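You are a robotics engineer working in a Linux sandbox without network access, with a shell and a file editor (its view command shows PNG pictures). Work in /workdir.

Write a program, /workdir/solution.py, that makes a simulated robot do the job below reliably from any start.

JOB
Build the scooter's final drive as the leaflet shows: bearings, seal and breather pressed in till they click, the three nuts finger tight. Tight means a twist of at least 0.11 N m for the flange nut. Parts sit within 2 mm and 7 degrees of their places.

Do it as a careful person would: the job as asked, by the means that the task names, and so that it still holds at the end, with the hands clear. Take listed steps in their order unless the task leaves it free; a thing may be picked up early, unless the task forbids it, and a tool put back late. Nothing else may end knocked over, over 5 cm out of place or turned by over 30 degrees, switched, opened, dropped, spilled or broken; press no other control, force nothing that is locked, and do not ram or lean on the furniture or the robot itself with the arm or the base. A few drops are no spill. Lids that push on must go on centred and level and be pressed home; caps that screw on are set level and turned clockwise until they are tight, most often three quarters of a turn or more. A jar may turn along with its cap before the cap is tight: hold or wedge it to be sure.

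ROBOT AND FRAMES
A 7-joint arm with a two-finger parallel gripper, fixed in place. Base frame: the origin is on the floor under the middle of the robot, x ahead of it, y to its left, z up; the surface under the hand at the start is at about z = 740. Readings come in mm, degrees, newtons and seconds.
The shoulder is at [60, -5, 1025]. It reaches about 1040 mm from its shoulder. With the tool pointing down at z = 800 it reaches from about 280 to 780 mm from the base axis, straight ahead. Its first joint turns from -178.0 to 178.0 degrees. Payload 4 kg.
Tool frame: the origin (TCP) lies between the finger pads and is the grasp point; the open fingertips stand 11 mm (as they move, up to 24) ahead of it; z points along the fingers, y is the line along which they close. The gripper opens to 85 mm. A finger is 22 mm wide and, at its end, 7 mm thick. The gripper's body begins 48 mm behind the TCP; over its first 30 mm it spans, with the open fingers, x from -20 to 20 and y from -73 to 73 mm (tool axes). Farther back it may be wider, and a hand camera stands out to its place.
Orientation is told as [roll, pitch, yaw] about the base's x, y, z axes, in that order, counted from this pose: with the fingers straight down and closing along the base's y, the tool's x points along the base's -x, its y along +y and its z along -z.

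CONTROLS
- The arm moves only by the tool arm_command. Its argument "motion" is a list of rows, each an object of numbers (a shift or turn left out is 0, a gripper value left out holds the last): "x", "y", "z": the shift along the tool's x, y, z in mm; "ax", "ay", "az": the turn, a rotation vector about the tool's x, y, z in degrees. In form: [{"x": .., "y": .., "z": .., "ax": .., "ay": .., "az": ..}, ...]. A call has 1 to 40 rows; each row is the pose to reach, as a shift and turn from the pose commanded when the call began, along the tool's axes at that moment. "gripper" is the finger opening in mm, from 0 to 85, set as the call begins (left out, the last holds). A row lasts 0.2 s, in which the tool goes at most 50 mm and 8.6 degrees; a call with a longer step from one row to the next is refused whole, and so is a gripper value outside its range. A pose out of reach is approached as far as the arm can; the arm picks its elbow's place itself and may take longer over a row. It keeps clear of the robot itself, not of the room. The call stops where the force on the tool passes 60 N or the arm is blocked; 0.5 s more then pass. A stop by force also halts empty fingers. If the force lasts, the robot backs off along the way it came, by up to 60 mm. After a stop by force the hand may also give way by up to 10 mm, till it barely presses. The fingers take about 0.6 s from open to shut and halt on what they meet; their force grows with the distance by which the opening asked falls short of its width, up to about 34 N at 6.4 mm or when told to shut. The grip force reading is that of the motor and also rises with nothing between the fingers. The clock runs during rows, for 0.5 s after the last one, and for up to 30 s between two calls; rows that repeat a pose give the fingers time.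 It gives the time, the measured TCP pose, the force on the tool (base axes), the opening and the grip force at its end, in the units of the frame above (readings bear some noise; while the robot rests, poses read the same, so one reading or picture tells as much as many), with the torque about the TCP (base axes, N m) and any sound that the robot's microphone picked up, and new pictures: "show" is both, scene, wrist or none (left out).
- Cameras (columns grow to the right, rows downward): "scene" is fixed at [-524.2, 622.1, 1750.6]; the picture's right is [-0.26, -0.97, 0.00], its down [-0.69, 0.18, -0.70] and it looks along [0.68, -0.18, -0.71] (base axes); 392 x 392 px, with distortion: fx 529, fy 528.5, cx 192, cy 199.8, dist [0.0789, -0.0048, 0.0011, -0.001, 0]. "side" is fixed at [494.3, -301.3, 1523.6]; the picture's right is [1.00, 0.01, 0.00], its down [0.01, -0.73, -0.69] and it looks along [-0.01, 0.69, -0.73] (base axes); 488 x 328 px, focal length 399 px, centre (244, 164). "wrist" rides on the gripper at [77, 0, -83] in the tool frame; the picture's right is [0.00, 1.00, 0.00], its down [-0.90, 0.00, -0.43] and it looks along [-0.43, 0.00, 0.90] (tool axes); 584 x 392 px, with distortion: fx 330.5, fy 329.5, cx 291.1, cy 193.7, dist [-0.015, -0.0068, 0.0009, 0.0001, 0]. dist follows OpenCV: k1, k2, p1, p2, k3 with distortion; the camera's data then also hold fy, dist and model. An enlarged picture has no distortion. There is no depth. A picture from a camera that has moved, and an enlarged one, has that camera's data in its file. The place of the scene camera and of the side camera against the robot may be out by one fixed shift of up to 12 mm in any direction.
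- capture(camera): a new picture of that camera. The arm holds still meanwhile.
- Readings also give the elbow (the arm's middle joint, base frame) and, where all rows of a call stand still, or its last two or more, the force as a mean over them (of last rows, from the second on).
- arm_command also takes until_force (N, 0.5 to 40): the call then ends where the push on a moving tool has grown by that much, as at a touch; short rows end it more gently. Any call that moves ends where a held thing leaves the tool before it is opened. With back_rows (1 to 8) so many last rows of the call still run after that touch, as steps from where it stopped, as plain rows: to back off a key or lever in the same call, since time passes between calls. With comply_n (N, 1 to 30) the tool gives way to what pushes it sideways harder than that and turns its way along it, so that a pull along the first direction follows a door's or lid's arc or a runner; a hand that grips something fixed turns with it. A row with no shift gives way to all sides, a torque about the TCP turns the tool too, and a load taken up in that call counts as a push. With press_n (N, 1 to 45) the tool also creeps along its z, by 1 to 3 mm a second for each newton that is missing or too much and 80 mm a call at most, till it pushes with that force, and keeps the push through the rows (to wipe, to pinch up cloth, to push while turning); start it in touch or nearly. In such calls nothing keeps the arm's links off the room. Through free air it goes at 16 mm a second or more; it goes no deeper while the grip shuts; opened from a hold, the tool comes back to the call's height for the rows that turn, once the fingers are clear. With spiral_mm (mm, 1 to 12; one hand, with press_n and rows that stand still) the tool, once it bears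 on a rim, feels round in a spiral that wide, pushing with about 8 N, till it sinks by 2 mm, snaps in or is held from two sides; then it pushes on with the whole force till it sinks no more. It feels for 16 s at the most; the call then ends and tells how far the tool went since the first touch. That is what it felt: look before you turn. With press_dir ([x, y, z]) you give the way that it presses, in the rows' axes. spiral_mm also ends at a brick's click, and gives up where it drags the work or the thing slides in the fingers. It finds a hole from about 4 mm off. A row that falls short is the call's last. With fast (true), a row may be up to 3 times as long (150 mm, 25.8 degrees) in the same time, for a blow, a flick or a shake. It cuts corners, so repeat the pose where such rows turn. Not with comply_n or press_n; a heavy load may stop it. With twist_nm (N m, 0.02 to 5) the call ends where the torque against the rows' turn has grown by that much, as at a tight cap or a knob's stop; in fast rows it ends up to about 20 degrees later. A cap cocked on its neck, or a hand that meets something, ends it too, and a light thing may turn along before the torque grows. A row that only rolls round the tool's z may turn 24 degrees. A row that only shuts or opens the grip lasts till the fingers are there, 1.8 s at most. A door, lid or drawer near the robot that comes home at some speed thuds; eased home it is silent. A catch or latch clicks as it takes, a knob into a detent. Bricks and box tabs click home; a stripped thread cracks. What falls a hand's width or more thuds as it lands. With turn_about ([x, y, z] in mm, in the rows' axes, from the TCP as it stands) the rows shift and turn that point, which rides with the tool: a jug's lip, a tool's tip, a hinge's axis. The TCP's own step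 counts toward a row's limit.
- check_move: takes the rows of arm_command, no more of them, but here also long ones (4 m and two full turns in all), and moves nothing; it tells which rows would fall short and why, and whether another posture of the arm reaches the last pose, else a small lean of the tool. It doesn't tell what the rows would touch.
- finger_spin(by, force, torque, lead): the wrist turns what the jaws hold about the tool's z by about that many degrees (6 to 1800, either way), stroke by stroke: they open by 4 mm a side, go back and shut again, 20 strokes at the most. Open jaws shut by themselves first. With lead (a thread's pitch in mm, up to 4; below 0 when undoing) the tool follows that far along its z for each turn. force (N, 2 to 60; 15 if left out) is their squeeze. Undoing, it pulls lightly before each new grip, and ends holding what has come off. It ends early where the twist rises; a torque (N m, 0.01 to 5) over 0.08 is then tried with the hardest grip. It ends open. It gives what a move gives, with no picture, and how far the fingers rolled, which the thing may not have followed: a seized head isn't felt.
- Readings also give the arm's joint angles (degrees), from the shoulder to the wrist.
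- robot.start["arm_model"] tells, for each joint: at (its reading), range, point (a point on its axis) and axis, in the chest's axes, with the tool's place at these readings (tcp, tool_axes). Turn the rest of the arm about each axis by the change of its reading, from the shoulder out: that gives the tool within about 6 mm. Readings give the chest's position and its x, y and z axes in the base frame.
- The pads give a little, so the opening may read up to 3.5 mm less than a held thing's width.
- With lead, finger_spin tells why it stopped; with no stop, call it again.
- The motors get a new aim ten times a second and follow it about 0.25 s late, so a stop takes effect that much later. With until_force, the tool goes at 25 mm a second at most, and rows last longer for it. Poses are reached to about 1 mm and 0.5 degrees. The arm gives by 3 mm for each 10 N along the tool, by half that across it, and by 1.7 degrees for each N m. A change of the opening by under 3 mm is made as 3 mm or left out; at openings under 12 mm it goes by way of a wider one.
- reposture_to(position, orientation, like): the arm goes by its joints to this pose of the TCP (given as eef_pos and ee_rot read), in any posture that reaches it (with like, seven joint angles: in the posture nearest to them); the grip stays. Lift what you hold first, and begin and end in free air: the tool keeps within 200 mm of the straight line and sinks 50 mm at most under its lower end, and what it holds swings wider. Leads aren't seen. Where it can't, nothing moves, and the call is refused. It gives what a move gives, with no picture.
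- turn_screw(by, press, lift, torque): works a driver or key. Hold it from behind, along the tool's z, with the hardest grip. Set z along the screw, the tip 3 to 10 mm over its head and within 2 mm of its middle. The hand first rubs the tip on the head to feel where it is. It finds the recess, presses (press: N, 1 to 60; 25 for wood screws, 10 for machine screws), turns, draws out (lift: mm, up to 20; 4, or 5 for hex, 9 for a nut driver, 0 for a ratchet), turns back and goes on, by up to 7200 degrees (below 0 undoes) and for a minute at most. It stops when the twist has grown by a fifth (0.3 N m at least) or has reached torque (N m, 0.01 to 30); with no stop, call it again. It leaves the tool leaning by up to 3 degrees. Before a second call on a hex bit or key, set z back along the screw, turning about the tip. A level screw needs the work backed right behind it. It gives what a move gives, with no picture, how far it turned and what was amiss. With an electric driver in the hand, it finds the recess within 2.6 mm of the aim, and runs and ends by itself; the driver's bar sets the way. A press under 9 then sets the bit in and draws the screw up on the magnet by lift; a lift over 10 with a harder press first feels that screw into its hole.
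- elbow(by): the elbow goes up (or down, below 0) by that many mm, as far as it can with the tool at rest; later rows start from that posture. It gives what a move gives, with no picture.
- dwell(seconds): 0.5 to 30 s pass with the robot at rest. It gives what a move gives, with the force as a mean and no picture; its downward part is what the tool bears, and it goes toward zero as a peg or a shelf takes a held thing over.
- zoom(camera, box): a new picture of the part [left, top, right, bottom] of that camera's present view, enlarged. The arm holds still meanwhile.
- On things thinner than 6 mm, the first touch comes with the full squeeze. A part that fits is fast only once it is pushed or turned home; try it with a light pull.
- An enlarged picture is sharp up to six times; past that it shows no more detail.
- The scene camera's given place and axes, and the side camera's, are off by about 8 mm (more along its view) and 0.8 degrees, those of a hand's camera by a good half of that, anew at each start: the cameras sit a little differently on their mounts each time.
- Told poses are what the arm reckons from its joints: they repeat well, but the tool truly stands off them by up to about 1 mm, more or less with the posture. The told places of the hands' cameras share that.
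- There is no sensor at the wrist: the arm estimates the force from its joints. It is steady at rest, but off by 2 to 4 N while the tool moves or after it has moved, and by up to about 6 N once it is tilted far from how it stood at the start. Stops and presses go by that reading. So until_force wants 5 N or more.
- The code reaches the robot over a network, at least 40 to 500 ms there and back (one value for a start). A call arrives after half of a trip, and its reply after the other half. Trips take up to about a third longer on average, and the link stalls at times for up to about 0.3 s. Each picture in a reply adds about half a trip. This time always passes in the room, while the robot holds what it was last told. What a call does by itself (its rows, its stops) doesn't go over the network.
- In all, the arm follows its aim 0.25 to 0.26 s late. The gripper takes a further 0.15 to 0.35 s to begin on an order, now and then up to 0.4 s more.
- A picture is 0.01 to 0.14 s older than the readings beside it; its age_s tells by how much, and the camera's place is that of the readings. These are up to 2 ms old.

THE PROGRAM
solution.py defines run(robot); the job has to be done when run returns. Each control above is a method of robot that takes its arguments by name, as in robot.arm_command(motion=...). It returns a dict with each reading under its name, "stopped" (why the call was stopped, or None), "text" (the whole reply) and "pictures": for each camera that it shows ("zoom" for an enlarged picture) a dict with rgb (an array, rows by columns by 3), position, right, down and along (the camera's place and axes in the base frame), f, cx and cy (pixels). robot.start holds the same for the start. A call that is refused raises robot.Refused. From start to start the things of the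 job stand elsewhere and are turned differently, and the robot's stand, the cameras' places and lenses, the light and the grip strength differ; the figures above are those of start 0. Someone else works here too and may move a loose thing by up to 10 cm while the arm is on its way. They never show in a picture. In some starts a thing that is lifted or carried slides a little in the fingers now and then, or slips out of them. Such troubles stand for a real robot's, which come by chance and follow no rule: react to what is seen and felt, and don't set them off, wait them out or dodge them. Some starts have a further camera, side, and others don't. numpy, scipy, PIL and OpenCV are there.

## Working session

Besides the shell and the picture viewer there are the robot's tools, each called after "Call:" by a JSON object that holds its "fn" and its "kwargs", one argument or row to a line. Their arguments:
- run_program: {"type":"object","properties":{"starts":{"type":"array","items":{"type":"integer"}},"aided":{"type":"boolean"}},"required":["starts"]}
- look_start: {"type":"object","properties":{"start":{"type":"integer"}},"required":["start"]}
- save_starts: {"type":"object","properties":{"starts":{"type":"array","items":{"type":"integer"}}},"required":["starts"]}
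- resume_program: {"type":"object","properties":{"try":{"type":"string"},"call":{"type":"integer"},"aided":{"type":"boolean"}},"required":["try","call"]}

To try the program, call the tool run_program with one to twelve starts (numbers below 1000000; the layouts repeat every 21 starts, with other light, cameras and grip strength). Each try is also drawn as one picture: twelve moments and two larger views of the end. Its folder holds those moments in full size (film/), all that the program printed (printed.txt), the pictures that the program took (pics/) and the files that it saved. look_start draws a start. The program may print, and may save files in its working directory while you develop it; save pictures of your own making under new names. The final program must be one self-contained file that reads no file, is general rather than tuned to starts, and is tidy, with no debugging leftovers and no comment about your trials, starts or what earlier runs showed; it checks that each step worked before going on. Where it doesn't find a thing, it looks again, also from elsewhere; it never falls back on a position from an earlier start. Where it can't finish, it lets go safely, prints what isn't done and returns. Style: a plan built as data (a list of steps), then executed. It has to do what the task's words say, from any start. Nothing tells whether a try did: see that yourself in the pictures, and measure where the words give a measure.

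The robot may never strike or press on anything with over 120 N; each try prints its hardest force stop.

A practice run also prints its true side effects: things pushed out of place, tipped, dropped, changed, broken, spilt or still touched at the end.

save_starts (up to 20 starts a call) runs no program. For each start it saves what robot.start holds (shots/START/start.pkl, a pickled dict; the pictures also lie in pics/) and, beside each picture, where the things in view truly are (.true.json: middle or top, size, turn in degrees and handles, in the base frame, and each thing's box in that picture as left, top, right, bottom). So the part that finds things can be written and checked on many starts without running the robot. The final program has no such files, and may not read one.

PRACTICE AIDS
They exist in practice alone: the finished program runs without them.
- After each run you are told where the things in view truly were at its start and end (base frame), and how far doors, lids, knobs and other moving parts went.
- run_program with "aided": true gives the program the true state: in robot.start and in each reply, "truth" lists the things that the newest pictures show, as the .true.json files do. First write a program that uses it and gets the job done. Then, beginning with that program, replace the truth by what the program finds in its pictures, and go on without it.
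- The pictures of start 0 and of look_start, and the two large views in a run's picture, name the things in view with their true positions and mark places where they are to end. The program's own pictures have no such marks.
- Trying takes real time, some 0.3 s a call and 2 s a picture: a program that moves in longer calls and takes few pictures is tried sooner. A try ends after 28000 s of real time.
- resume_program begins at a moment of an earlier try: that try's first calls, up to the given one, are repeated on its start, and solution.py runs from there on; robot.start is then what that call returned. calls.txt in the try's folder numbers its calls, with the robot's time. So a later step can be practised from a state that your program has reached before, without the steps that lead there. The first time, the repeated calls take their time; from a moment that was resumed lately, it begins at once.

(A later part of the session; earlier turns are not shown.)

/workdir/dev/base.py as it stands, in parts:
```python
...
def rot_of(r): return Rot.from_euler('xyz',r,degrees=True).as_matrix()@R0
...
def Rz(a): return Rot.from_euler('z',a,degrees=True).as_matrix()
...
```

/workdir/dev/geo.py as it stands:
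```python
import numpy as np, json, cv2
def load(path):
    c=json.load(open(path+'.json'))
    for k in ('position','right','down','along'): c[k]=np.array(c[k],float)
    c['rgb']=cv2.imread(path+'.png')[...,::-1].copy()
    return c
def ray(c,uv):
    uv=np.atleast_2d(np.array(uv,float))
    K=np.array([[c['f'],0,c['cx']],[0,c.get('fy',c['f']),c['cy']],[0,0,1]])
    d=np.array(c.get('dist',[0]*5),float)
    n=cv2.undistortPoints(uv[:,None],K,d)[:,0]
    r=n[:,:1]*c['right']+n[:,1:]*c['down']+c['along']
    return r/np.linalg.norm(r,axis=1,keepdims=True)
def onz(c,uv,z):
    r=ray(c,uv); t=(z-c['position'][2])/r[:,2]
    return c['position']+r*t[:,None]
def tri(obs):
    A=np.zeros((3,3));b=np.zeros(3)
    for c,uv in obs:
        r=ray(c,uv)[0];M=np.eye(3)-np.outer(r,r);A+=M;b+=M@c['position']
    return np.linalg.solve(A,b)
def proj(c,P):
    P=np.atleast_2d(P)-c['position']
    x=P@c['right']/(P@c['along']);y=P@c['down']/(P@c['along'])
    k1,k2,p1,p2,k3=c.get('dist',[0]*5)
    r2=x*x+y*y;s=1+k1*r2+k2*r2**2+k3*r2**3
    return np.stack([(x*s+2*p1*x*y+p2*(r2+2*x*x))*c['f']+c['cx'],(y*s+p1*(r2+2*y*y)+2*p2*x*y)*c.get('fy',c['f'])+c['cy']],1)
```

View /workdir/pics/t.png

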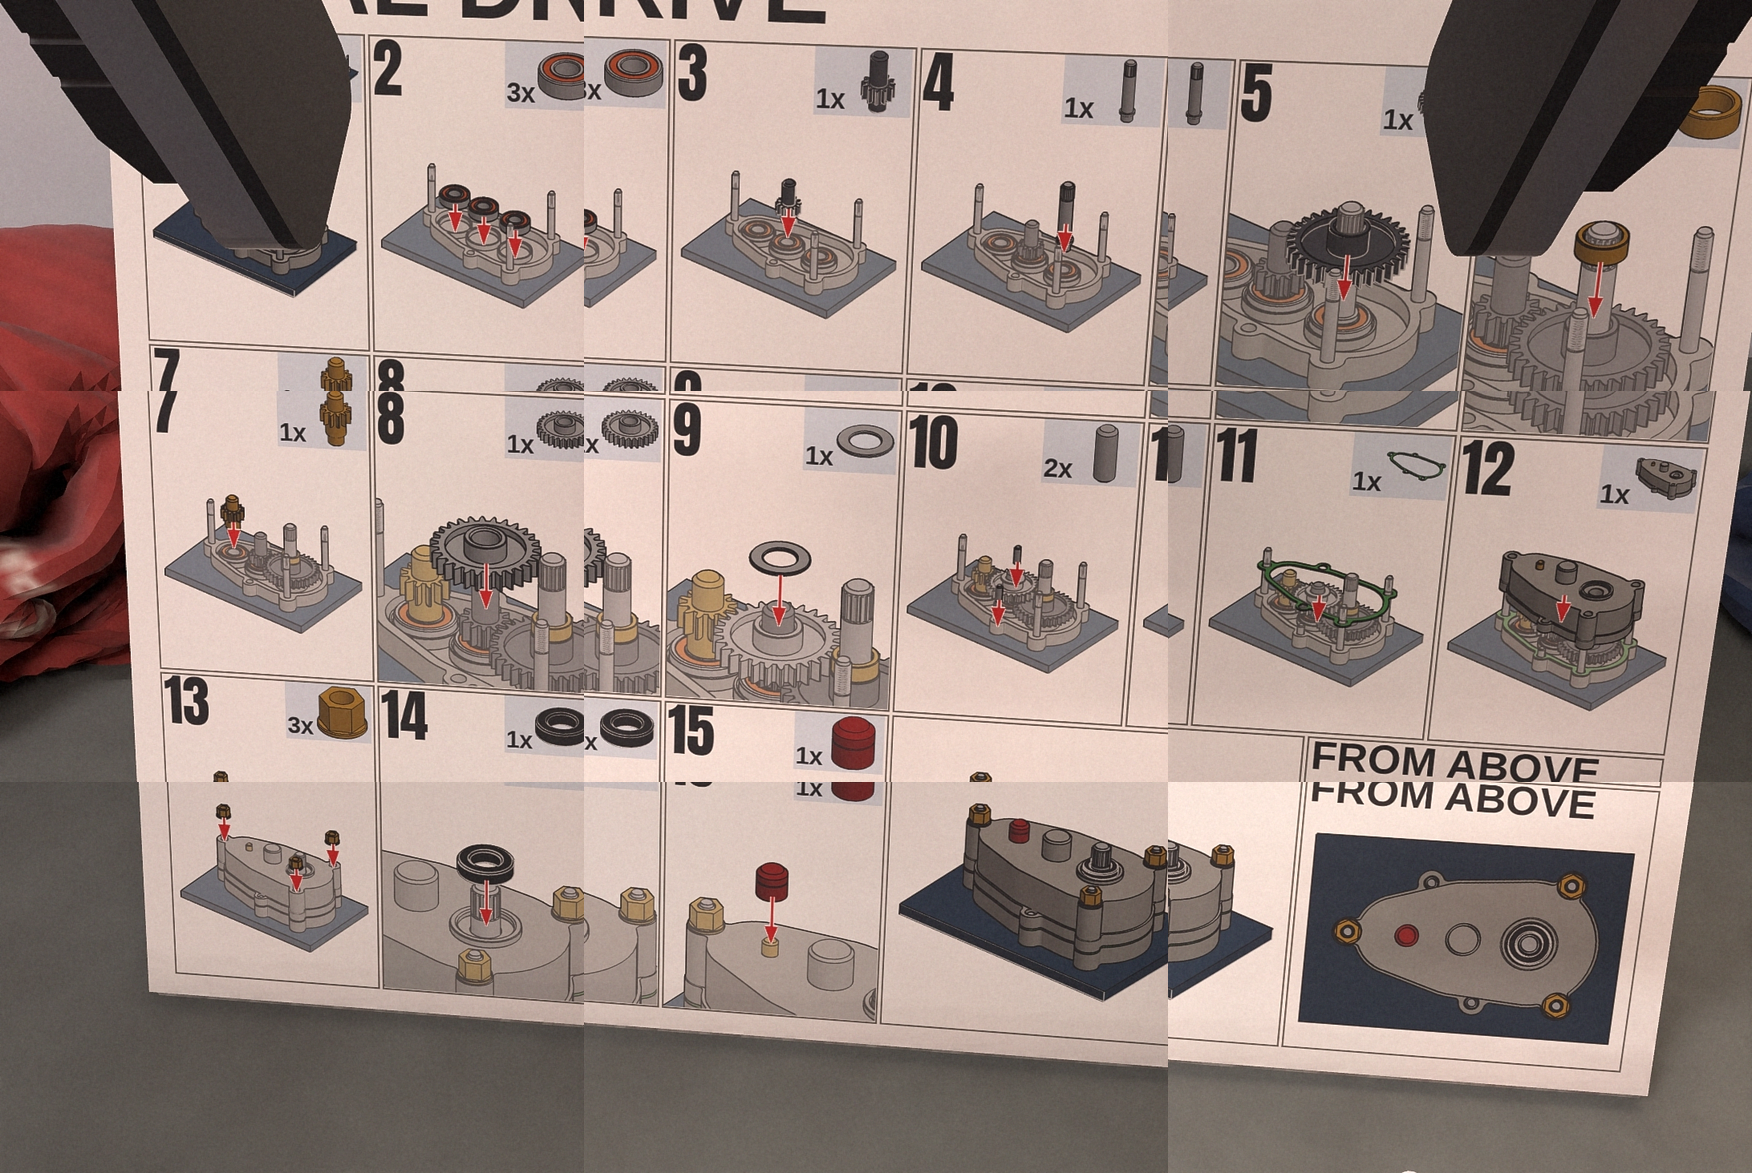

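```bash
cd /workdir; ls runs/005_start0; cat > dev/mont.py <<'EOF'
import pickle,sys,cv2,numpy as np
def mont(ims,cols,out,w=None,labels=None):
    H=max(i.shape[0] for i in ims);W=max(i.shape[1] for i in ims)
    o=[]
    for k,i in enumerate(ims):
        b=np.zeros((H,W,3),np.uint8);b[:i.shape[0],:i.shape[1]]=i
        if w: b=cv2.resize(b,(w,int(H*w/W)),interpolation=cv2.INTER_AREA if w<W else cv2.INTER_CUBIC)
        if labels: cv2.putText(b,str(labels[k]),(4,16),0,0.55,(255,255,0),1,cv2.LINE_AA)
        o.append(b)
    while len(o)%cols:o.append(o[0]*0)
    cv2.imwrite(out,np.vstack([np.hstack(o[r:r+cols]) for r in range(0,len(o),cols)])[...,::-1])
if __name__=='__main__':
    L=pickle.load(open(sys.argv[1],'rb'))
    idx=eval(sys.argv[2]); cols=int(sys.argv[3]); w=int(sys.argv[4]) if len(sys.argv)>4 else None
    mont([L[i]['rgb'] for i in idx],cols,'pics/t.png',w,[f"{i} {L[i].get('tag','')}" for i in idx])
EOF
python3 dev/mont.py runs/005_start0/log.pkl "[0,4,5,6,7,12]" 3
```

```text
calls.txt
film
film.png
log.pkl
pics
printed.txt
solution.py
```

View /workdir/pics/t.png

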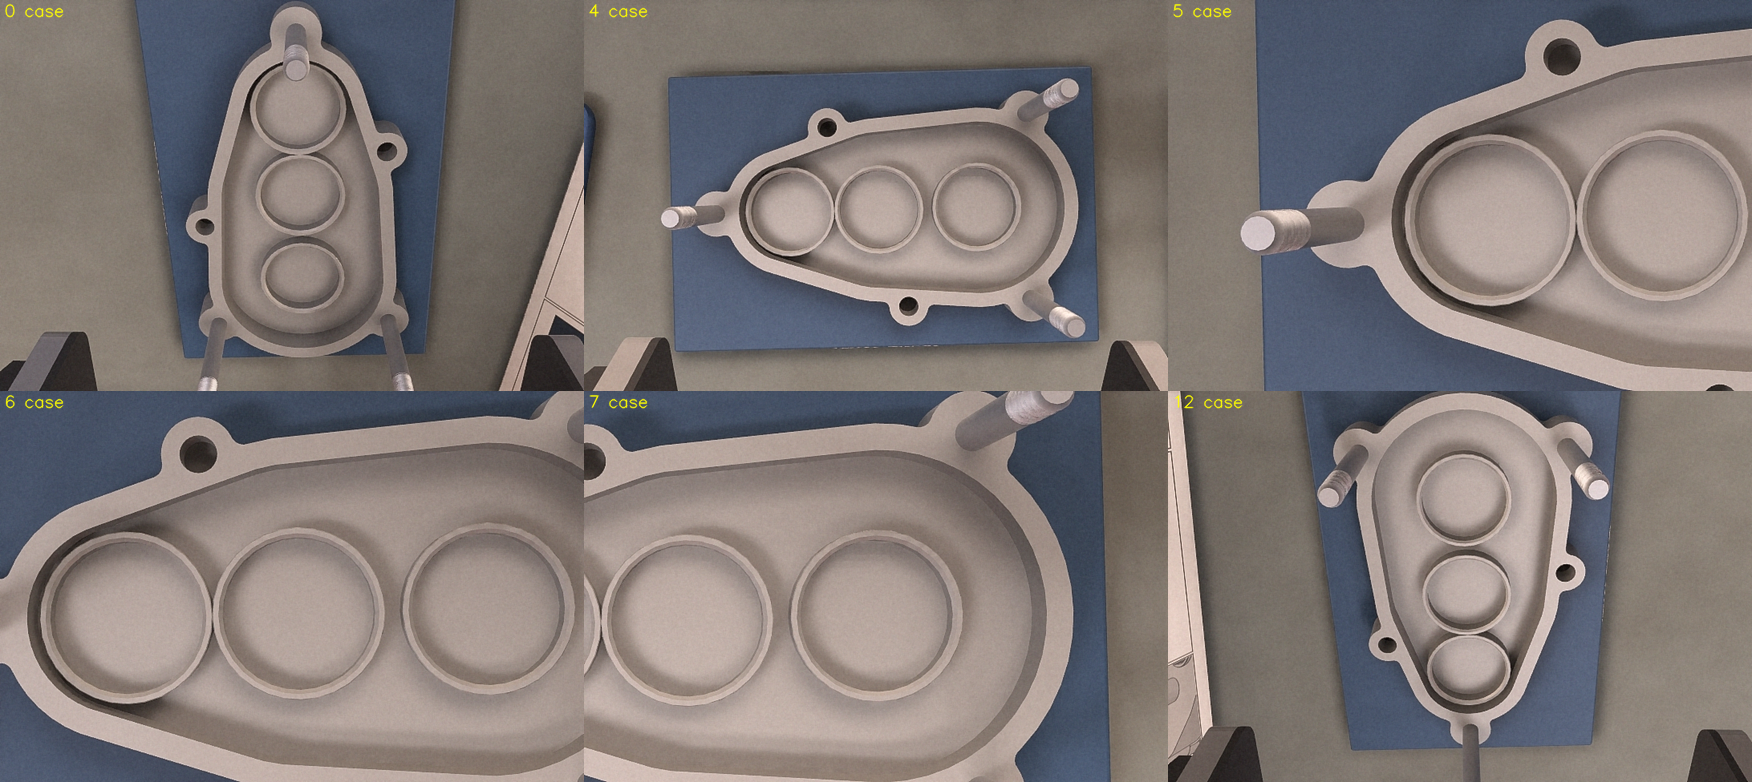

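```bash
cd /workdir; python3 dev/mont.py runs/005_start0/log.pkl "[16,21,26,17,22,27,18,19,20,23,24,25]" 3; cp pics/t.png pics/t1.png;  python3 dev/mont.py runs/005_start0/log.pkl "range(31,49)" 5 380; cp pics/t.png pics/t2.png
```

```text
(no output)
```

View /workdir/pics/t1.png

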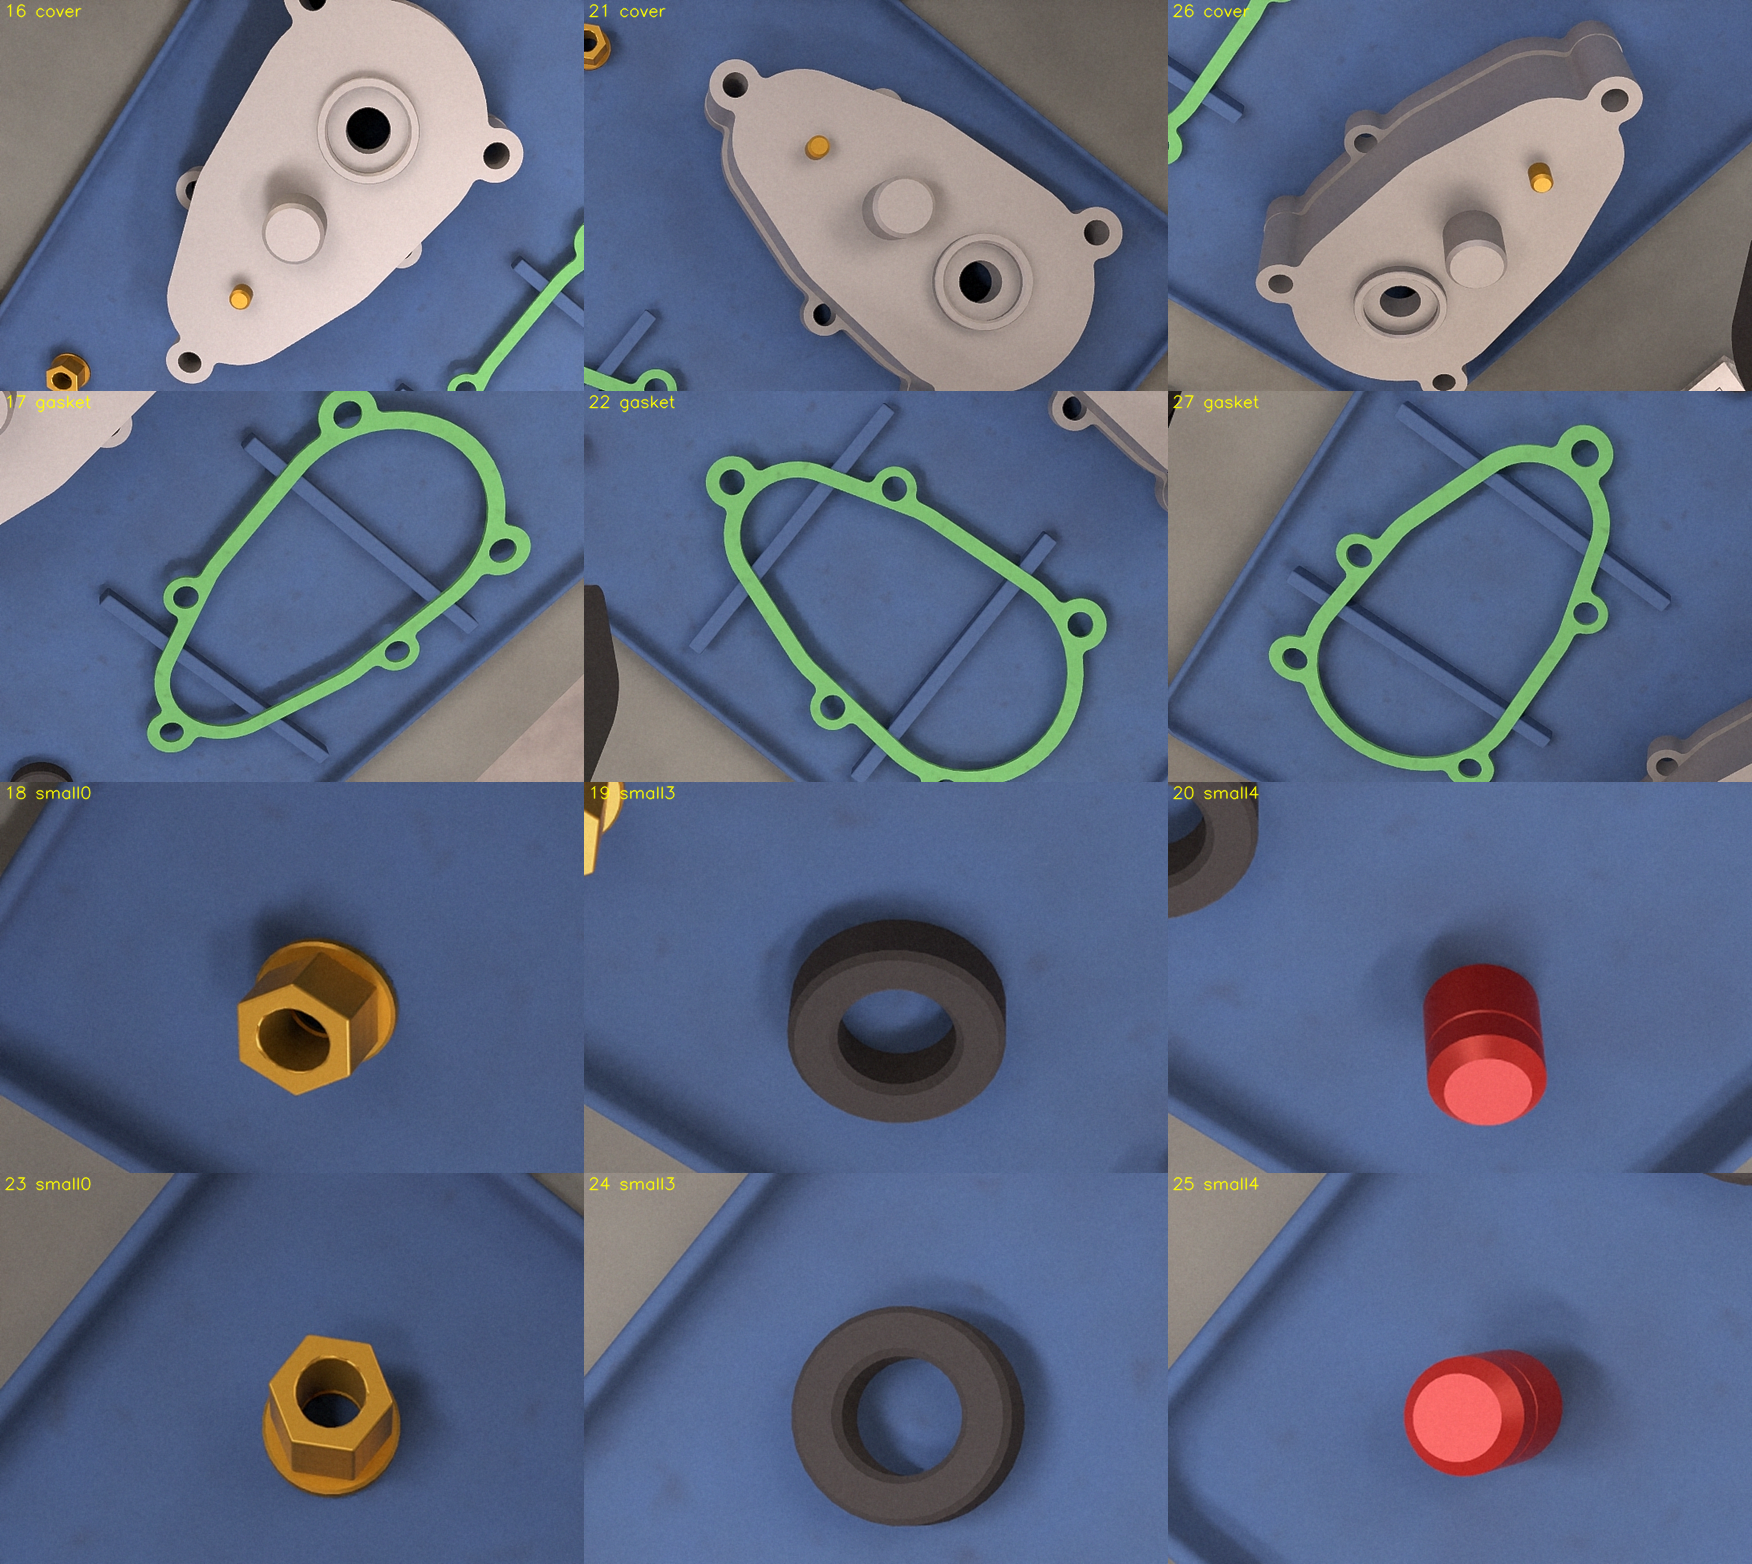

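View /workdir/pics/t2.png

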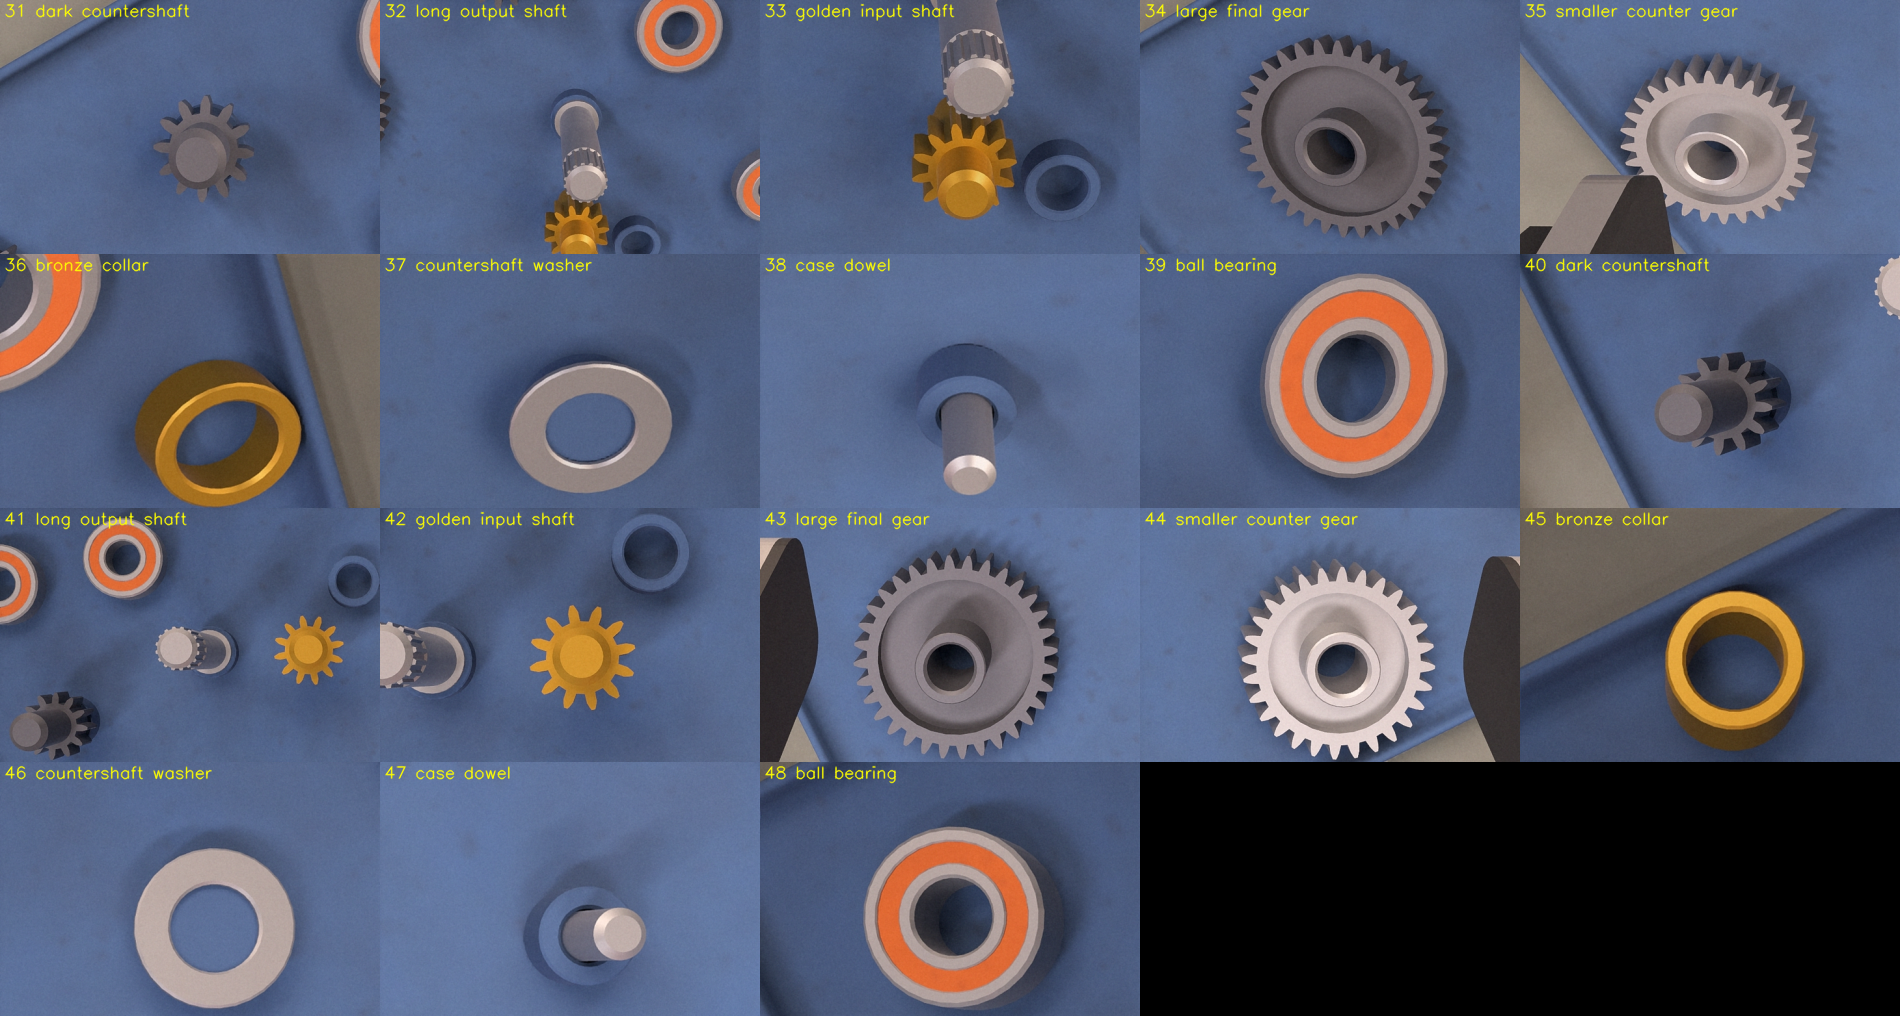

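```bash
cd /workdir; python3 -c "
import sys;sys.path.insert(0,'dev')
from base import *
np.set_printoptions(precision=4,suppress=True,linewidth=160)
for i in range(21):
    s=pickle.load(open(f'shots/{i}/start.pkl','rb'));c=s['pictures']['wrist'];R=rot_of(s['ee_rot'])
    print(i,R.T@(c['position']-s['eef_pos']),R.T@c['right'],R.T@c['along'],c['f'],c['cx'],c['cy'],c['dist'])
L=pickle.load(open('runs/005_start0/log.pkl','rb'))
for c in L[::4]:
    R=rot_of(c['rot']);print(R.T@(c['position']-c['eef']),R.T@c['right'],R.T@c['along'],c['f'],c['cx'],c['cy'],c['box'],c['rgb'].shape)
seen={}
for c in L:
    for t in c['truth']: seen[t['name']]=t
for t in seen.values(): print(t)
"; head -30 runs/005_start0/calls.txt
```

```text
0 [ 77.   -0.2 -84.4] [-0.0029  1.     -0.0001] [-0.4309 -0.0012  0.9024] 330.5 291.1 193.7 [-0.015  -0.0068  0.0009  0.0001  0.    ]
1 [ 77.1001  -0.1112 -83.4999] [0.0005 1.     0.0009] [-0.4294 -0.0005  0.9031] 330.5 291.1 193.7 [-0.015  -0.0068  0.0009  0.0001  0.    ]
2 [ 77.3   0.4 -84.2] [ 0.001  1.    -0.001] [-0.4316  0.0013  0.902 ] 330.5 291.1 193.7 [-0.015  -0.0068  0.0009  0.0001  0.    ]
3 [ 76.947   -0.3469 -84.1654] [ 0.0002  1.     -0.0006] [-0.4301  0.0006  0.9028] 330.5 291.1 193.7 [-0.015  -0.0068  0.0009  0.0001  0.    ]
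4 [ 76.7547  -0.5658 -83.9341] [-0.0004  1.      0.0001] [-0.4298 -0.0003  0.903 ] 330.5 291.1 193.7 [-0.015  -0.0068  0.0009  0.0001  0.    ]
5 [ 76.6   0.5 -84. ] [-0.0004  1.      0.002 ] [-0.4309 -0.0019  0.9025] 330.5 291.1 193.7 [-0.015  -0.0068  0.0009  0.0001  0.    ]
6 [ 76.7   0.2 -84.2] [-0.0009  1.     -0.0012] [-0.4314  0.0008  0.9021] 330.5 291.1 193.7 [-0.015  -0.0068  0.0009  0.0001  0.    ]
7 [ 76.9006   0.2658 -84.2   ] [-0.0006  1.     -0.0003] [-0.4312  0.0001  0.9022] 330.5 291.1 193.7 [-0.015  -0.0068  0.0009  0.0001  0.    ]
8 [ 76.8525   0.4688 -83.9343] [-0.0007  1.      0.0014] [-0.4305 -0.0015  0.9026] 330.5 291.1 193.7 [-0.015  -0.0068  0.0009  0.0001  0.    ]
9 [ 76.8  -0.3 -83.8] [ 0.0001  1.     -0.0006] [-0.4296  0.0007  0.903 ] 330.5 291.1 193.7 [-0.015  -0.0068  0.0009  0.0001  0.    ]
10 [ 77.6999  -0.0113 -84.2001] [-0.0038  1.     -0.0012] [-0.4321 -0.0006  0.9018] 330.5 291.1 193.7 [-0.015  -0.0068  0.0009  0.0001  0.    ]
11 [ 77.2      0.4532 -84.1009] [ 0.0014  1.     -0.0013] [-0.4307  0.0018  0.9024] 330.5 291.1 193.7 [-0.015  -0.0068  0.0009  0.0001  0.    ]
12 [ 76.954   -0.7177 -84.6358] [0.0005 1.     0.0002] [-0.4312 -0.      0.9023] 330.5 291.1 193.7 [-0.015  -0.0068  0.0009  0.0001  0.    ]
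13 [ 76.9   0.6 -83.8] [0.0003 1.     0.0014] [-0.4302 -0.0011  0.9027] 330.5 291.1 193.7 [-0.015  -0.0068  0.0009  0.0001  0.    ]
14 [ 76.9  -0.7 -83.7] [0.0009 1.     0.    ] [-0.4303  0.0004  0.9027] 330.5 291.1 193.7 [-0.015  -0.0068  0.0009  0.0001  0.    ]
15 [ 76.4     -0.0461 -83.7   ] [-0.0001  1.     -0.0007] [-0.4312  0.0007  0.9022] 330.5 291.1 193.7 [-0.015  -0.0068  0.0009  0.0001  0.    ]
16 [ 76.5   0.1 -84.2] [ 0.0012  1.     -0.0017] [-0.4288  0.0021  0.9034] 330.5 291.1 193.7 [-0.015  -0.0068  0.0009  0.0001  0.    ]
17 [ 77.3001   0.0349 -84.    ] [-0.0005  1.      0.0003] [-0.4308 -0.0006  0.9024] 330.5 291.1 193.7 [-0.015  -0.0068  0.0009  0.0001  0.    ]
18 [ 76.9  -0.5 -84. ] [0.0002 1.     0.0001] [-0.4313  0.      0.9022] 330.5 291.1 193.7 [-0.015  -0.0068  0.0009  0.0001  0.    ]
19 [ 76.3  -0.1 -84.1] [-0.0016  1.     -0.0025] [-0.4288  0.0016  0.9034] 330.5 291.1 193.7 [-0.015  -0.0068  0.0009  0.0001  0.    ]
20 [ 76.5  -0.4 -84.5] [ 0.0003  1.     -0.0006] [-0.43    0.0007  0.9028] 330.5 291.1 193.7 [-0.015  -0.0068  0.0009  0.0001  0.    ]
[ 76.2471  -0.3743 -84.0665] [-0.0033  0.9999 -0.0018] [-0.4313  0.0001  0.9021] 585.4 293.0 189.1 [127, 88, 454, 307] (391, 584, 3)
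[ 76.8332   0.0712 -83.9426] [-0.002   1.0001 -0.0012] [-0.4301  0.0004  0.9028] 582.9 289.4 195.4 [129, 84, 456, 304] (391, 584, 3)
[ 76.2488  -0.2469 -84.1862] [-0.0024  1.     -0.0009] [-0.4292 -0.0002  0.9031] 574.6 293.0 187.5 [124, 87, 457, 310] (391, 584, 3)
[ 77.0864   0.231  -84.0653] [-0.0021  1.0001  0.0005] [-0.4307 -0.0015  0.9025] 585.4 291.3 192.7 [128, 86, 455, 305] (391, 584, 3)
[ 76.7111   0.5348 -83.8011] [-0.0031  1.0001 -0.0001] [-0.4303 -0.0012  0.9027] 738.2 373.8 366.1 [127, 32, 383, 205] (391, 584, 3)
[ 76.7346   0.6322 -83.7012] [-0.0033  1.     -0.0002] [-0.4306 -0.0012  0.9025] 3133.8 88.5 -754.2 [282, 273, 343, 314] (391, 584, 3)
[ 76.606   -0.3822 -84.3834] [-0.0032  1.     -0.0027] [-0.4304  0.001   0.9026] 2674.4 1140.5 323.7 [151, 154, 222, 202] (391, 584, 3)
[ 77.9361  -0.573  -84.0285] [-0.0039  0.9999 -0.0004] [-0.4313 -0.0013  0.9022] 2652.1 -851.1 282.7 [397, 159, 469, 207] (391, 584, 3)
[ 76.719   -0.3759 -84.4023] [-0.0027  1.     -0.0004] [-0.4303 -0.0008  0.9027] 958.4 246.8 314.8 [207, 86, 406, 220] (391, 584, 3)
[ 76.7174  -0.3765 -84.7023] [-0.0026  0.9999 -0.0008] [-0.4302 -0.0004  0.9028] 2976.6 -1145.3 134.8 [418, 179, 482, 222] (391, 584, 3)
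[ 77.0368   0.1748 -83.8639] [-0.0015  1.     -0.0023] [-0.4295  0.0015  0.9031] 1563.6 920.0 85.0 [98, 176, 220, 258] (391, 584, 3)
[ 76.9939   0.207  -83.5523] [-0.0006  1.     -0.0023] [-0.4303  0.0018  0.9027] 1452.5 -63.4 -288.0 [306, 259, 437, 347] (391, 584, 3)
[ 76.9939   0.207  -83.5523] [-0.0007  1.     -0.0023] [-0.4301  0.0018  0.9028] 2344.7 1409.3 516.4 [94, 122, 175, 176] (391, 584, 3)
[ 76.6683   0.3904 -84.4797] [-0.0034  1.     -0.0004] [-0.4286 -0.0011  0.9034] 1440.3 548.5 -215.7 [166, 243, 299, 332] (391, 584, 3)
[ 76.6683   0.3904 -84.4797] [-0.0034  1.     -0.0004] [-0.4286 -0.0011  0.9034] 1837.4 1403.9 496.5 [42, 106, 144, 175] (391, 584, 3)
{'name': 'gear case on its stand', 'centre': [498.0, 455.0, 783.0], 'size': [200.0, 130.0, 86.0], 'yaw': -42.0, 'tilt': 0, 'foot_top_z': [740.0, 826.0]}
{'name': 'dark countershaft', 'centre': [605.0, 301.0, 770.0], 'size': [28.0, 28.0, 50.0], 'yaw': -45.0, 'tilt': 0, 'foot_top_z': [744.0, 795.0]}
{'name': 'long output shaft', 'centre': [654.0, 251.0, 785.0], 'size': [19.0, 19.0, 80.0], 'yaw': -45.0, 'tilt': 0, 'foot_top_z': [744.0, 825.0]}
{'name': 'golden input shaft', 'centre': [668.0, 210.0, 769.0], 'size': [28.0, 28.0, 50.0], 'yaw': -150.0, 'tilt': 0, 'foot_top_z': [744.0, 794.0]}
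{'name': 'large final gear', 'centre': [542.0, 219.0, 754.0], 'size': [68.0, 68.0, 20.0], 'yaw': -45.0, 'tilt': 0, 'foot_top_z': [744.0, 764.0]}
{'name': 'smaller counter gear', 'centre': [587.0, 100.0, 752.0], 'size': [60.0, 60.0, 16.0], 'yaw': 132.0, 'tilt': 0, 'foot_top_z': [744.0, 760.0]}
{'name': 'bronze collar', 'centre': [801.0, 238.0, 748.0], 'size': [22.0, 22.0, 9.0], 'yaw': -134.0, 'tilt': 0, 'foot_top_z': [744.0, 753.0]}
{'name': 'countershaft washer', 'centre': [753.0, 152.0, 752.0], 'size': [28.0, 28.0, 2.0], 'yaw': -45.0, 'tilt': 0, 'foot_top_z': [751.0, 753.0]}
{'name': 'case dowel', 'centre': [663.0, 62.0, 755.0], 'size': [8.0, 8.0, 22.0], 'yaw': -45.0, 'tilt': 0, 'foot_top_z': [744.0, 766.0]}
{'name': 'green case gasket', 'centre': [177.0, 551.0, 752.0], 'size': [170.0, 102.0, 2.0], 'yaw': -52.0, 'tilt': 0, 'foot_top_z': [751.0, 752.0]}
{'name': 'gear case cover', 'centre': [293.0, 641.0, 774.0], 'size': [170.0, 102.0, 60.0], 'yaw': -52.0, 'tilt': 0, 'foot_top_z': [744.0, 804.0]}
{'name': 'ball bearing', 'centre': [752.0, 250.0, 749.0], 'size': [35.0, 35.0, 11.0], 'yaw': -45.0, 'tilt': 0, 'foot_top_z': [744.0, 755.0]}
{'name': 'flange nut', 'centre': [239.0, 772.0, 750.0], 'size': [18.0, 18.0, 12.0], 'yaw': -52.0, 'tilt': 0, 'foot_top_z': [744.0, 756.0]}
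1 1.8 s arm_command
2 3.7 s arm_command
3 3.8 s zoom
4 4.0 s zoom
5 4.2 s zoom
6 4.4 s zoom
7 7.7 s arm_command
8 7.8 s zoom
9 8.1 s zoom
10 8.2 s zoom
11 8.4 s zoom
12 10.8 s arm_command
13 11.0 s zoom
14 11.2 s zoom
15 11.4 s zoom
16 11.6 s zoom
17 14.9 s arm_command
18 15.1 s zoom
19 15.3 s zoom
20 15.4 s zoom
21 15.6 s zoom
22 18.1 s arm_command
23 18.2 s zoom
24 18.4 s zoom
25 18.6 s zoom
26 18.8 s zoom
27 19.0 s zoom
28 22.3 s arm_command
29 22.4 s zoom
30 22.6 s zoom
```

```bash
cd /workdir; cat > dev/ba0.py <<'EOF'
import sys;sys.path.insert(0,'dev')
from base import *
from geo import *
from scipy.optimize import least_squares
np.set_printoptions(precision=2,suppress=True,linewidth=160)
L=pickle.load(open('runs/005_start0/log.pkl','rb'))
obs={0:dict(s1=(297,106),s2=(300,192),s3=(302,274),dA=(386,151),dB=(204,225),t1=(296,69),c3=(184,357),c2=(426,353)),
4:dict(s1=(206,211),s2=(295,209),s3=(392,207),dA=(243,127),dB=(324,305),t1=(86,218),t2=(485,88),t3=(491,327),c1=(85,77),c2=(507,67),c3=(514,339),c4=(92,351)),
12:dict(s1=(300,279),s2=(298,203),s3=(296,107),dA=(219,254),dB=(397,181),t2=(162,105),t3=(430,98),c1=(183,359),c4=(423,352))}
names=sorted({n for o in obs.values() for n in o})
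def corr(c,h):
    A=np.stack([c['right'],c['down'],c['along']],1); d=dict(c)
    d['position']=c['position']+A@h[:3]; A=A@Rot.from_rotvec(h[3:],degrees=True).as_matrix()
    d['right'],d['down'],d['along']=A.T; return d
X0=np.array([tri([(L[i],o[n]) for i,o in obs.items() if n in o]) for n in names])
def res(x):
    X=x[6:].reshape(-1,3);r=[]
    for i,o in obs.items():
        c=corr(L[i],x[:6])
        for n,uv in o.items(): r+=list(proj(c,X[names.index(n)])[0]-uv)
    r+=list(x[:3]/5)+list(x[3:6]/.5)+[(X[names.index('t1'),2]-826)*3]
    return np.array(r)
s=least_squares(res,np.r_[np.zeros(6),X0.ravel()]);print(s.x[:6],np.std(s.fun))
for n,X in zip(names,s.x[6:].reshape(-1,3)): print(n,Rz(42)@(X-[498,455,0]))
EOF
python3 dev/ba0.py
```

```text
[-2.65 -5.13  2.85  0.35 -0.07  0.09] 0.5165369927497315
c1 [-98.01  66.03 751.64]
c2 [101.29  63.81 751.05]
c3 [ 99.89 -65.66 749.82]
c4 [-99.4  -63.36 750.91]
dA [-23.07  37.34 768.55]
dB [  9.74 -43.01 767.63]
s1 [-42.1    0.67 762.28]
s2 [ -1.81   0.26 761.53]
s3 [ 42.6   -0.47 760.22]
t1 [-73.36   0.79 826.05]
t2 [ 64.87  40.09 827.  ]
t3 [ 63.61 -41.39 827.11]
```

```bash
cd /workdir; cat > dev/efit.py <<'EOF'
import sys;sys.path.insert(0,'dev')
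from base import *
from geo import *
from scipy.optimize import least_squares
from scipy.ndimage import map_coordinates
np.set_printoptions(precision=2,suppress=True,linewidth=160)
def corr(c,h):
    A=np.stack([c['right'],c['down'],c['along']],1); d=dict(c)
    d['position']=c['position']+A@h[:3]; A=A@Rot.from_rotvec(h[3:],degrees=True).as_matrix()
    d['right'],d['down'],d['along']=A.T; return d
def circ(x,y,z,r,n=48,a0=0,a1=360):
    t=np.radians(a0+(a1-a0)*(np.arange(n)+.5)/n)
    return np.stack([x+r*np.cos(t),y+r*np.sin(t),z+0*t],1),np.stack([-np.sin(t),np.cos(t),0*t],1)
def line(a,b,n=20):
    a=np.array(a,float);b=np.array(b,float);t=(np.arange(n)+.5)[:,None]/n
    return a+(b-a)*t,np.tile((b-a)/np.linalg.norm(b-a),(n,1))
def cat(L): return np.vstack([l[0] for l in L]),np.vstack([l[1] for l in L])
def place(PT,x,y,yaw,z=0):
    R=Rz(yaw);return PT[0]@R.T+[x,y,z],PT[1]@R.T
def search(c,P,T,mm):
    if 'img' not in c: raise
    uv=proj(c,P);d=proj(c,P+T*.1)-uv;d/=np.linalg.norm(d,axis=1,keepdims=True);n=np.stack([d[:,1],-d[:,0]],1)
    sc=c['f']/np.median((P-c['position'])@c['along'])
    k=max(2.,mm*sc);s=np.arange(-k-1,k+1.01,.5)
    Q=uv[:,None]+n[:,None]*s[None,:,None]
    H,W=c['img'].shape[:2]
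    ok=(Q[...,0].min(1)>2)&(Q[...,0].max(1)<W-3)&(Q[...,1].min(1)>2)&(Q[...,1].max(1)<H-3)
    pr=0
    for o in(-1,0,1):
        q=(Q+d[:,None]*o).astype(np.float32)
        pr=pr+cv2.remap(c['img'],q[...,0],q[...,1],cv2.INTER_LINEAR)/3
    g=np.linalg.norm(pr[:,2:]-pr[:,:-2],axis=2);s=s[1:-1]
    pk=np.zeros_like(g,bool);pk[:,1:-1]=(g[:,1:-1]>=g[:,2:])&(g[:,1:-1]>=g[:,:-2])
    sc_=np.where(pk,np.minimum(g,25)*np.exp(-.5*(s/k)**2*2),0);j=sc_.argmax(1).clip(1,len(s)-2);i=np.arange(len(j))
    a,b,e=g[i,j-1],g[i,j],g[i,j+1];off=s[j]+.5*.5*(a-e)/np.minimum(a-2*b+e,-1e-6)
    ok&=(sc_[i,j]>0)&(b>5)
    return uv+n*off[:,None],n,ok,sc
def fit(views,x0,model,cam,prior=None,ranges=(3,2,1.2,.8,.5,.4),verbose=True):
    for c in views:
        if 'img' not in c: c['img']=cv2.GaussianBlur(c['rgb'].astype(np.float32),(0,0),.7)
    x=np.array(x0,float)
    for mm in ranges:
        M=[]
        for i,c in enumerate(views):
            cc=cam(x,i);P,T=model(x,cc);M.append(search(cc,P,T,mm))
        def res(x):
            r=[]
            for i,(q,n,ok,sc) in enumerate(M):
                cc=cam(x,i);P,T=model(x,cc);r.append((((proj(cc,P)-q)*n).sum(1)/sc)[ok])
            if prior: r.append(prior(x))
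            return np.concatenate(r)
        s=least_squares(res,x,loss='cauchy',f_scale=max(mm/5,.08),max_nfev=15);x=s.x
    if verbose: print('median abs',np.median(np.abs(s.fun)),len(s.fun))
    return x
def draw(c,P,scale=1,col=(255,0,0)):
    im=cv2.resize(c['rgb'],None,fx=scale,fy=scale,interpolation=cv2.INTER_CUBIC)
    for u,v in (proj(c,P)+.5)*scale-.5:
        if abs(u)<5000 and abs(v)<5000: cv2.circle(im,(int(round(u*16)),int(round(v*16))),12,col,-1,cv2.LINE_AA,4)
    return im
def hull(cs,z,n=160):
    # outline of the hull of circles (x,r) on the x axis
    out=[];ang=[180]
    for (x0,r0),(x1,r1) in zip(cs,cs[1:]): ang.append(np.degrees(np.arccos((r0-r1)/(x1-x0))))
    ang.append(0)
    for sg in(1,-1):
        for i,(x,r) in enumerate(cs):
            out.append(circ(x,0,z,r,(14,2,20)[i],sg*ang[i],sg*ang[i+1]))
            if i+1<len(cs):
                a=np.radians(sg*ang[i+1]);u=np.array([np.cos(a),np.sin(a),0])
                out.append(line(np.array([x,0,z])+r*u,np.array([cs[i+1][0],0,z])+cs[i+1][1]*u,14))
    return cat(out)
EOF
cat > dev/ba1.py <<'EOF'
from efit import *
from mont import mont
L=pickle.load(open('runs/005_start0/log.pkl','rb'))[:16]
D=dict(x1=-42,x2=-2,x3=42.5,zs=761.5,ri=17.8,ro=20,zr=768,ax=-23.5,ay=37,bx=10,by=-43,rd=4.3,rl=9,t1=-73.4,t2=64.3,ty=40.7,rt=3,rs=9.5,zp=750.5,R1=27,R2=37,R3=43,w=5.5,px=0)
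K=list(D)
def case(g):
    o=[]
    for x in(g['x1'],g['x2'],g['x3']): o+=[circ(x,0,g['zs'],g['ri']),circ(x,0,g['zs'],g['ro'])]
    o+=[circ(g['ax'],g['ay'],g['zr'],g['rd'],24),circ(g['bx'],g['by'],g['zr'],g['rd'],24),circ(g['ax'],g['ay'],g['zr'],g['rl'],16,30,190),circ(g['bx'],g['by'],g['zr'],g['rl'],16,185,345)]
    for x,y,a in((g['t1'],0,180),(g['t2'],g['ty'],60),(g['t2'],-g['ty'],-60)): o+=[circ(x,y,826,g['rt'],24),circ(x,y,g['zr'],g['rs'],20,a-85,a+85)]
    for w in(0,g['w']): o.append(hull([(g['x1'],g['R1']-w),(g['x2'],g['R2']-w),(g['x3'],g['R3']-w)],g['zr']))
    C=[(-100,65),(100,65),(100,-65),(-100,-65)]
    for i in range(4): o.append(line((*C[i],g['zp']),(*C[i-1],g['zp']),16))
    return cat(o)
nv=4
x0=np.r_[-2.65,-5.13,2.85,.35,-.07,.09, 498.5,454.5,-42.6, np.zeros(6*nv),list(D.values())]
def model(x,c): return place(case(dict(zip(K,x[9+6*nv:]))),*x[6:9])
def cam(x,i): return corr(L[i],x[:6]+x[9+6*(i//4):15+6*(i//4)])
def prior(x): return np.r_[x[9:9+6*nv]*np.tile([.1,.1,.1,.5,.5,.5],nv),x[-1]]
x=fit(L,x0,model,cam,prior,ranges=(2,1.5,1,.7,.5,.4))
print(x[:9]);print(x[9:9+6*nv].reshape(-1,6));print({k:round(float(v),2) for k,v in zip(K,x[9+6*nv:])})
mont([draw(cam(x,i),model(x,None)[0]) for i in(0,4,5,7,1,15)],3,'pics/t.png')
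pickle.dump(x,open('dev/ba1.pkl','wb'))
EOF
time python3 dev/ba1.py
```

```text
median abs 0.05917006608975988 8057
[ -43.2   391.76 -348.63    0.04   -8.35   17.16  526.79  316.52  -61.63]
[[  -0.03 -288.17  404.29    0.03   -0.03   -0.01]
 [ 158.56 -319.5   351.13    0.05    8.4     1.92]
 [ 201.49 -324.17  394.8    -0.02   -1.36   -0.74]
 [ 157.99 -499.71  303.83   -0.06    0.04    0.03]]
{'x1': -42.12, 'x2': -2.01, 'x3': 42.12, 'zs': 763.3, 'ri': 17.67, 'ro': 19.91, 'zr': 768.01, 'ax': -24.06, 'ay': 37.07, 'bx': 10.03, 'by': -43.1, 'rd': 4.26, 'rl': 8.54, 't1': -74.24, 't2': 64.19, 'ty': 41.12, 'rt': 3.01, 'rs': 10.01, 'zp': 751.37, 'R1': 28.04, 'R2': 40.58, 'R3': 44.08, 'w': 6.1, 'px': 0.0}
real	0m59.105s
user	1m8.227s
sys	0m0.184s
```

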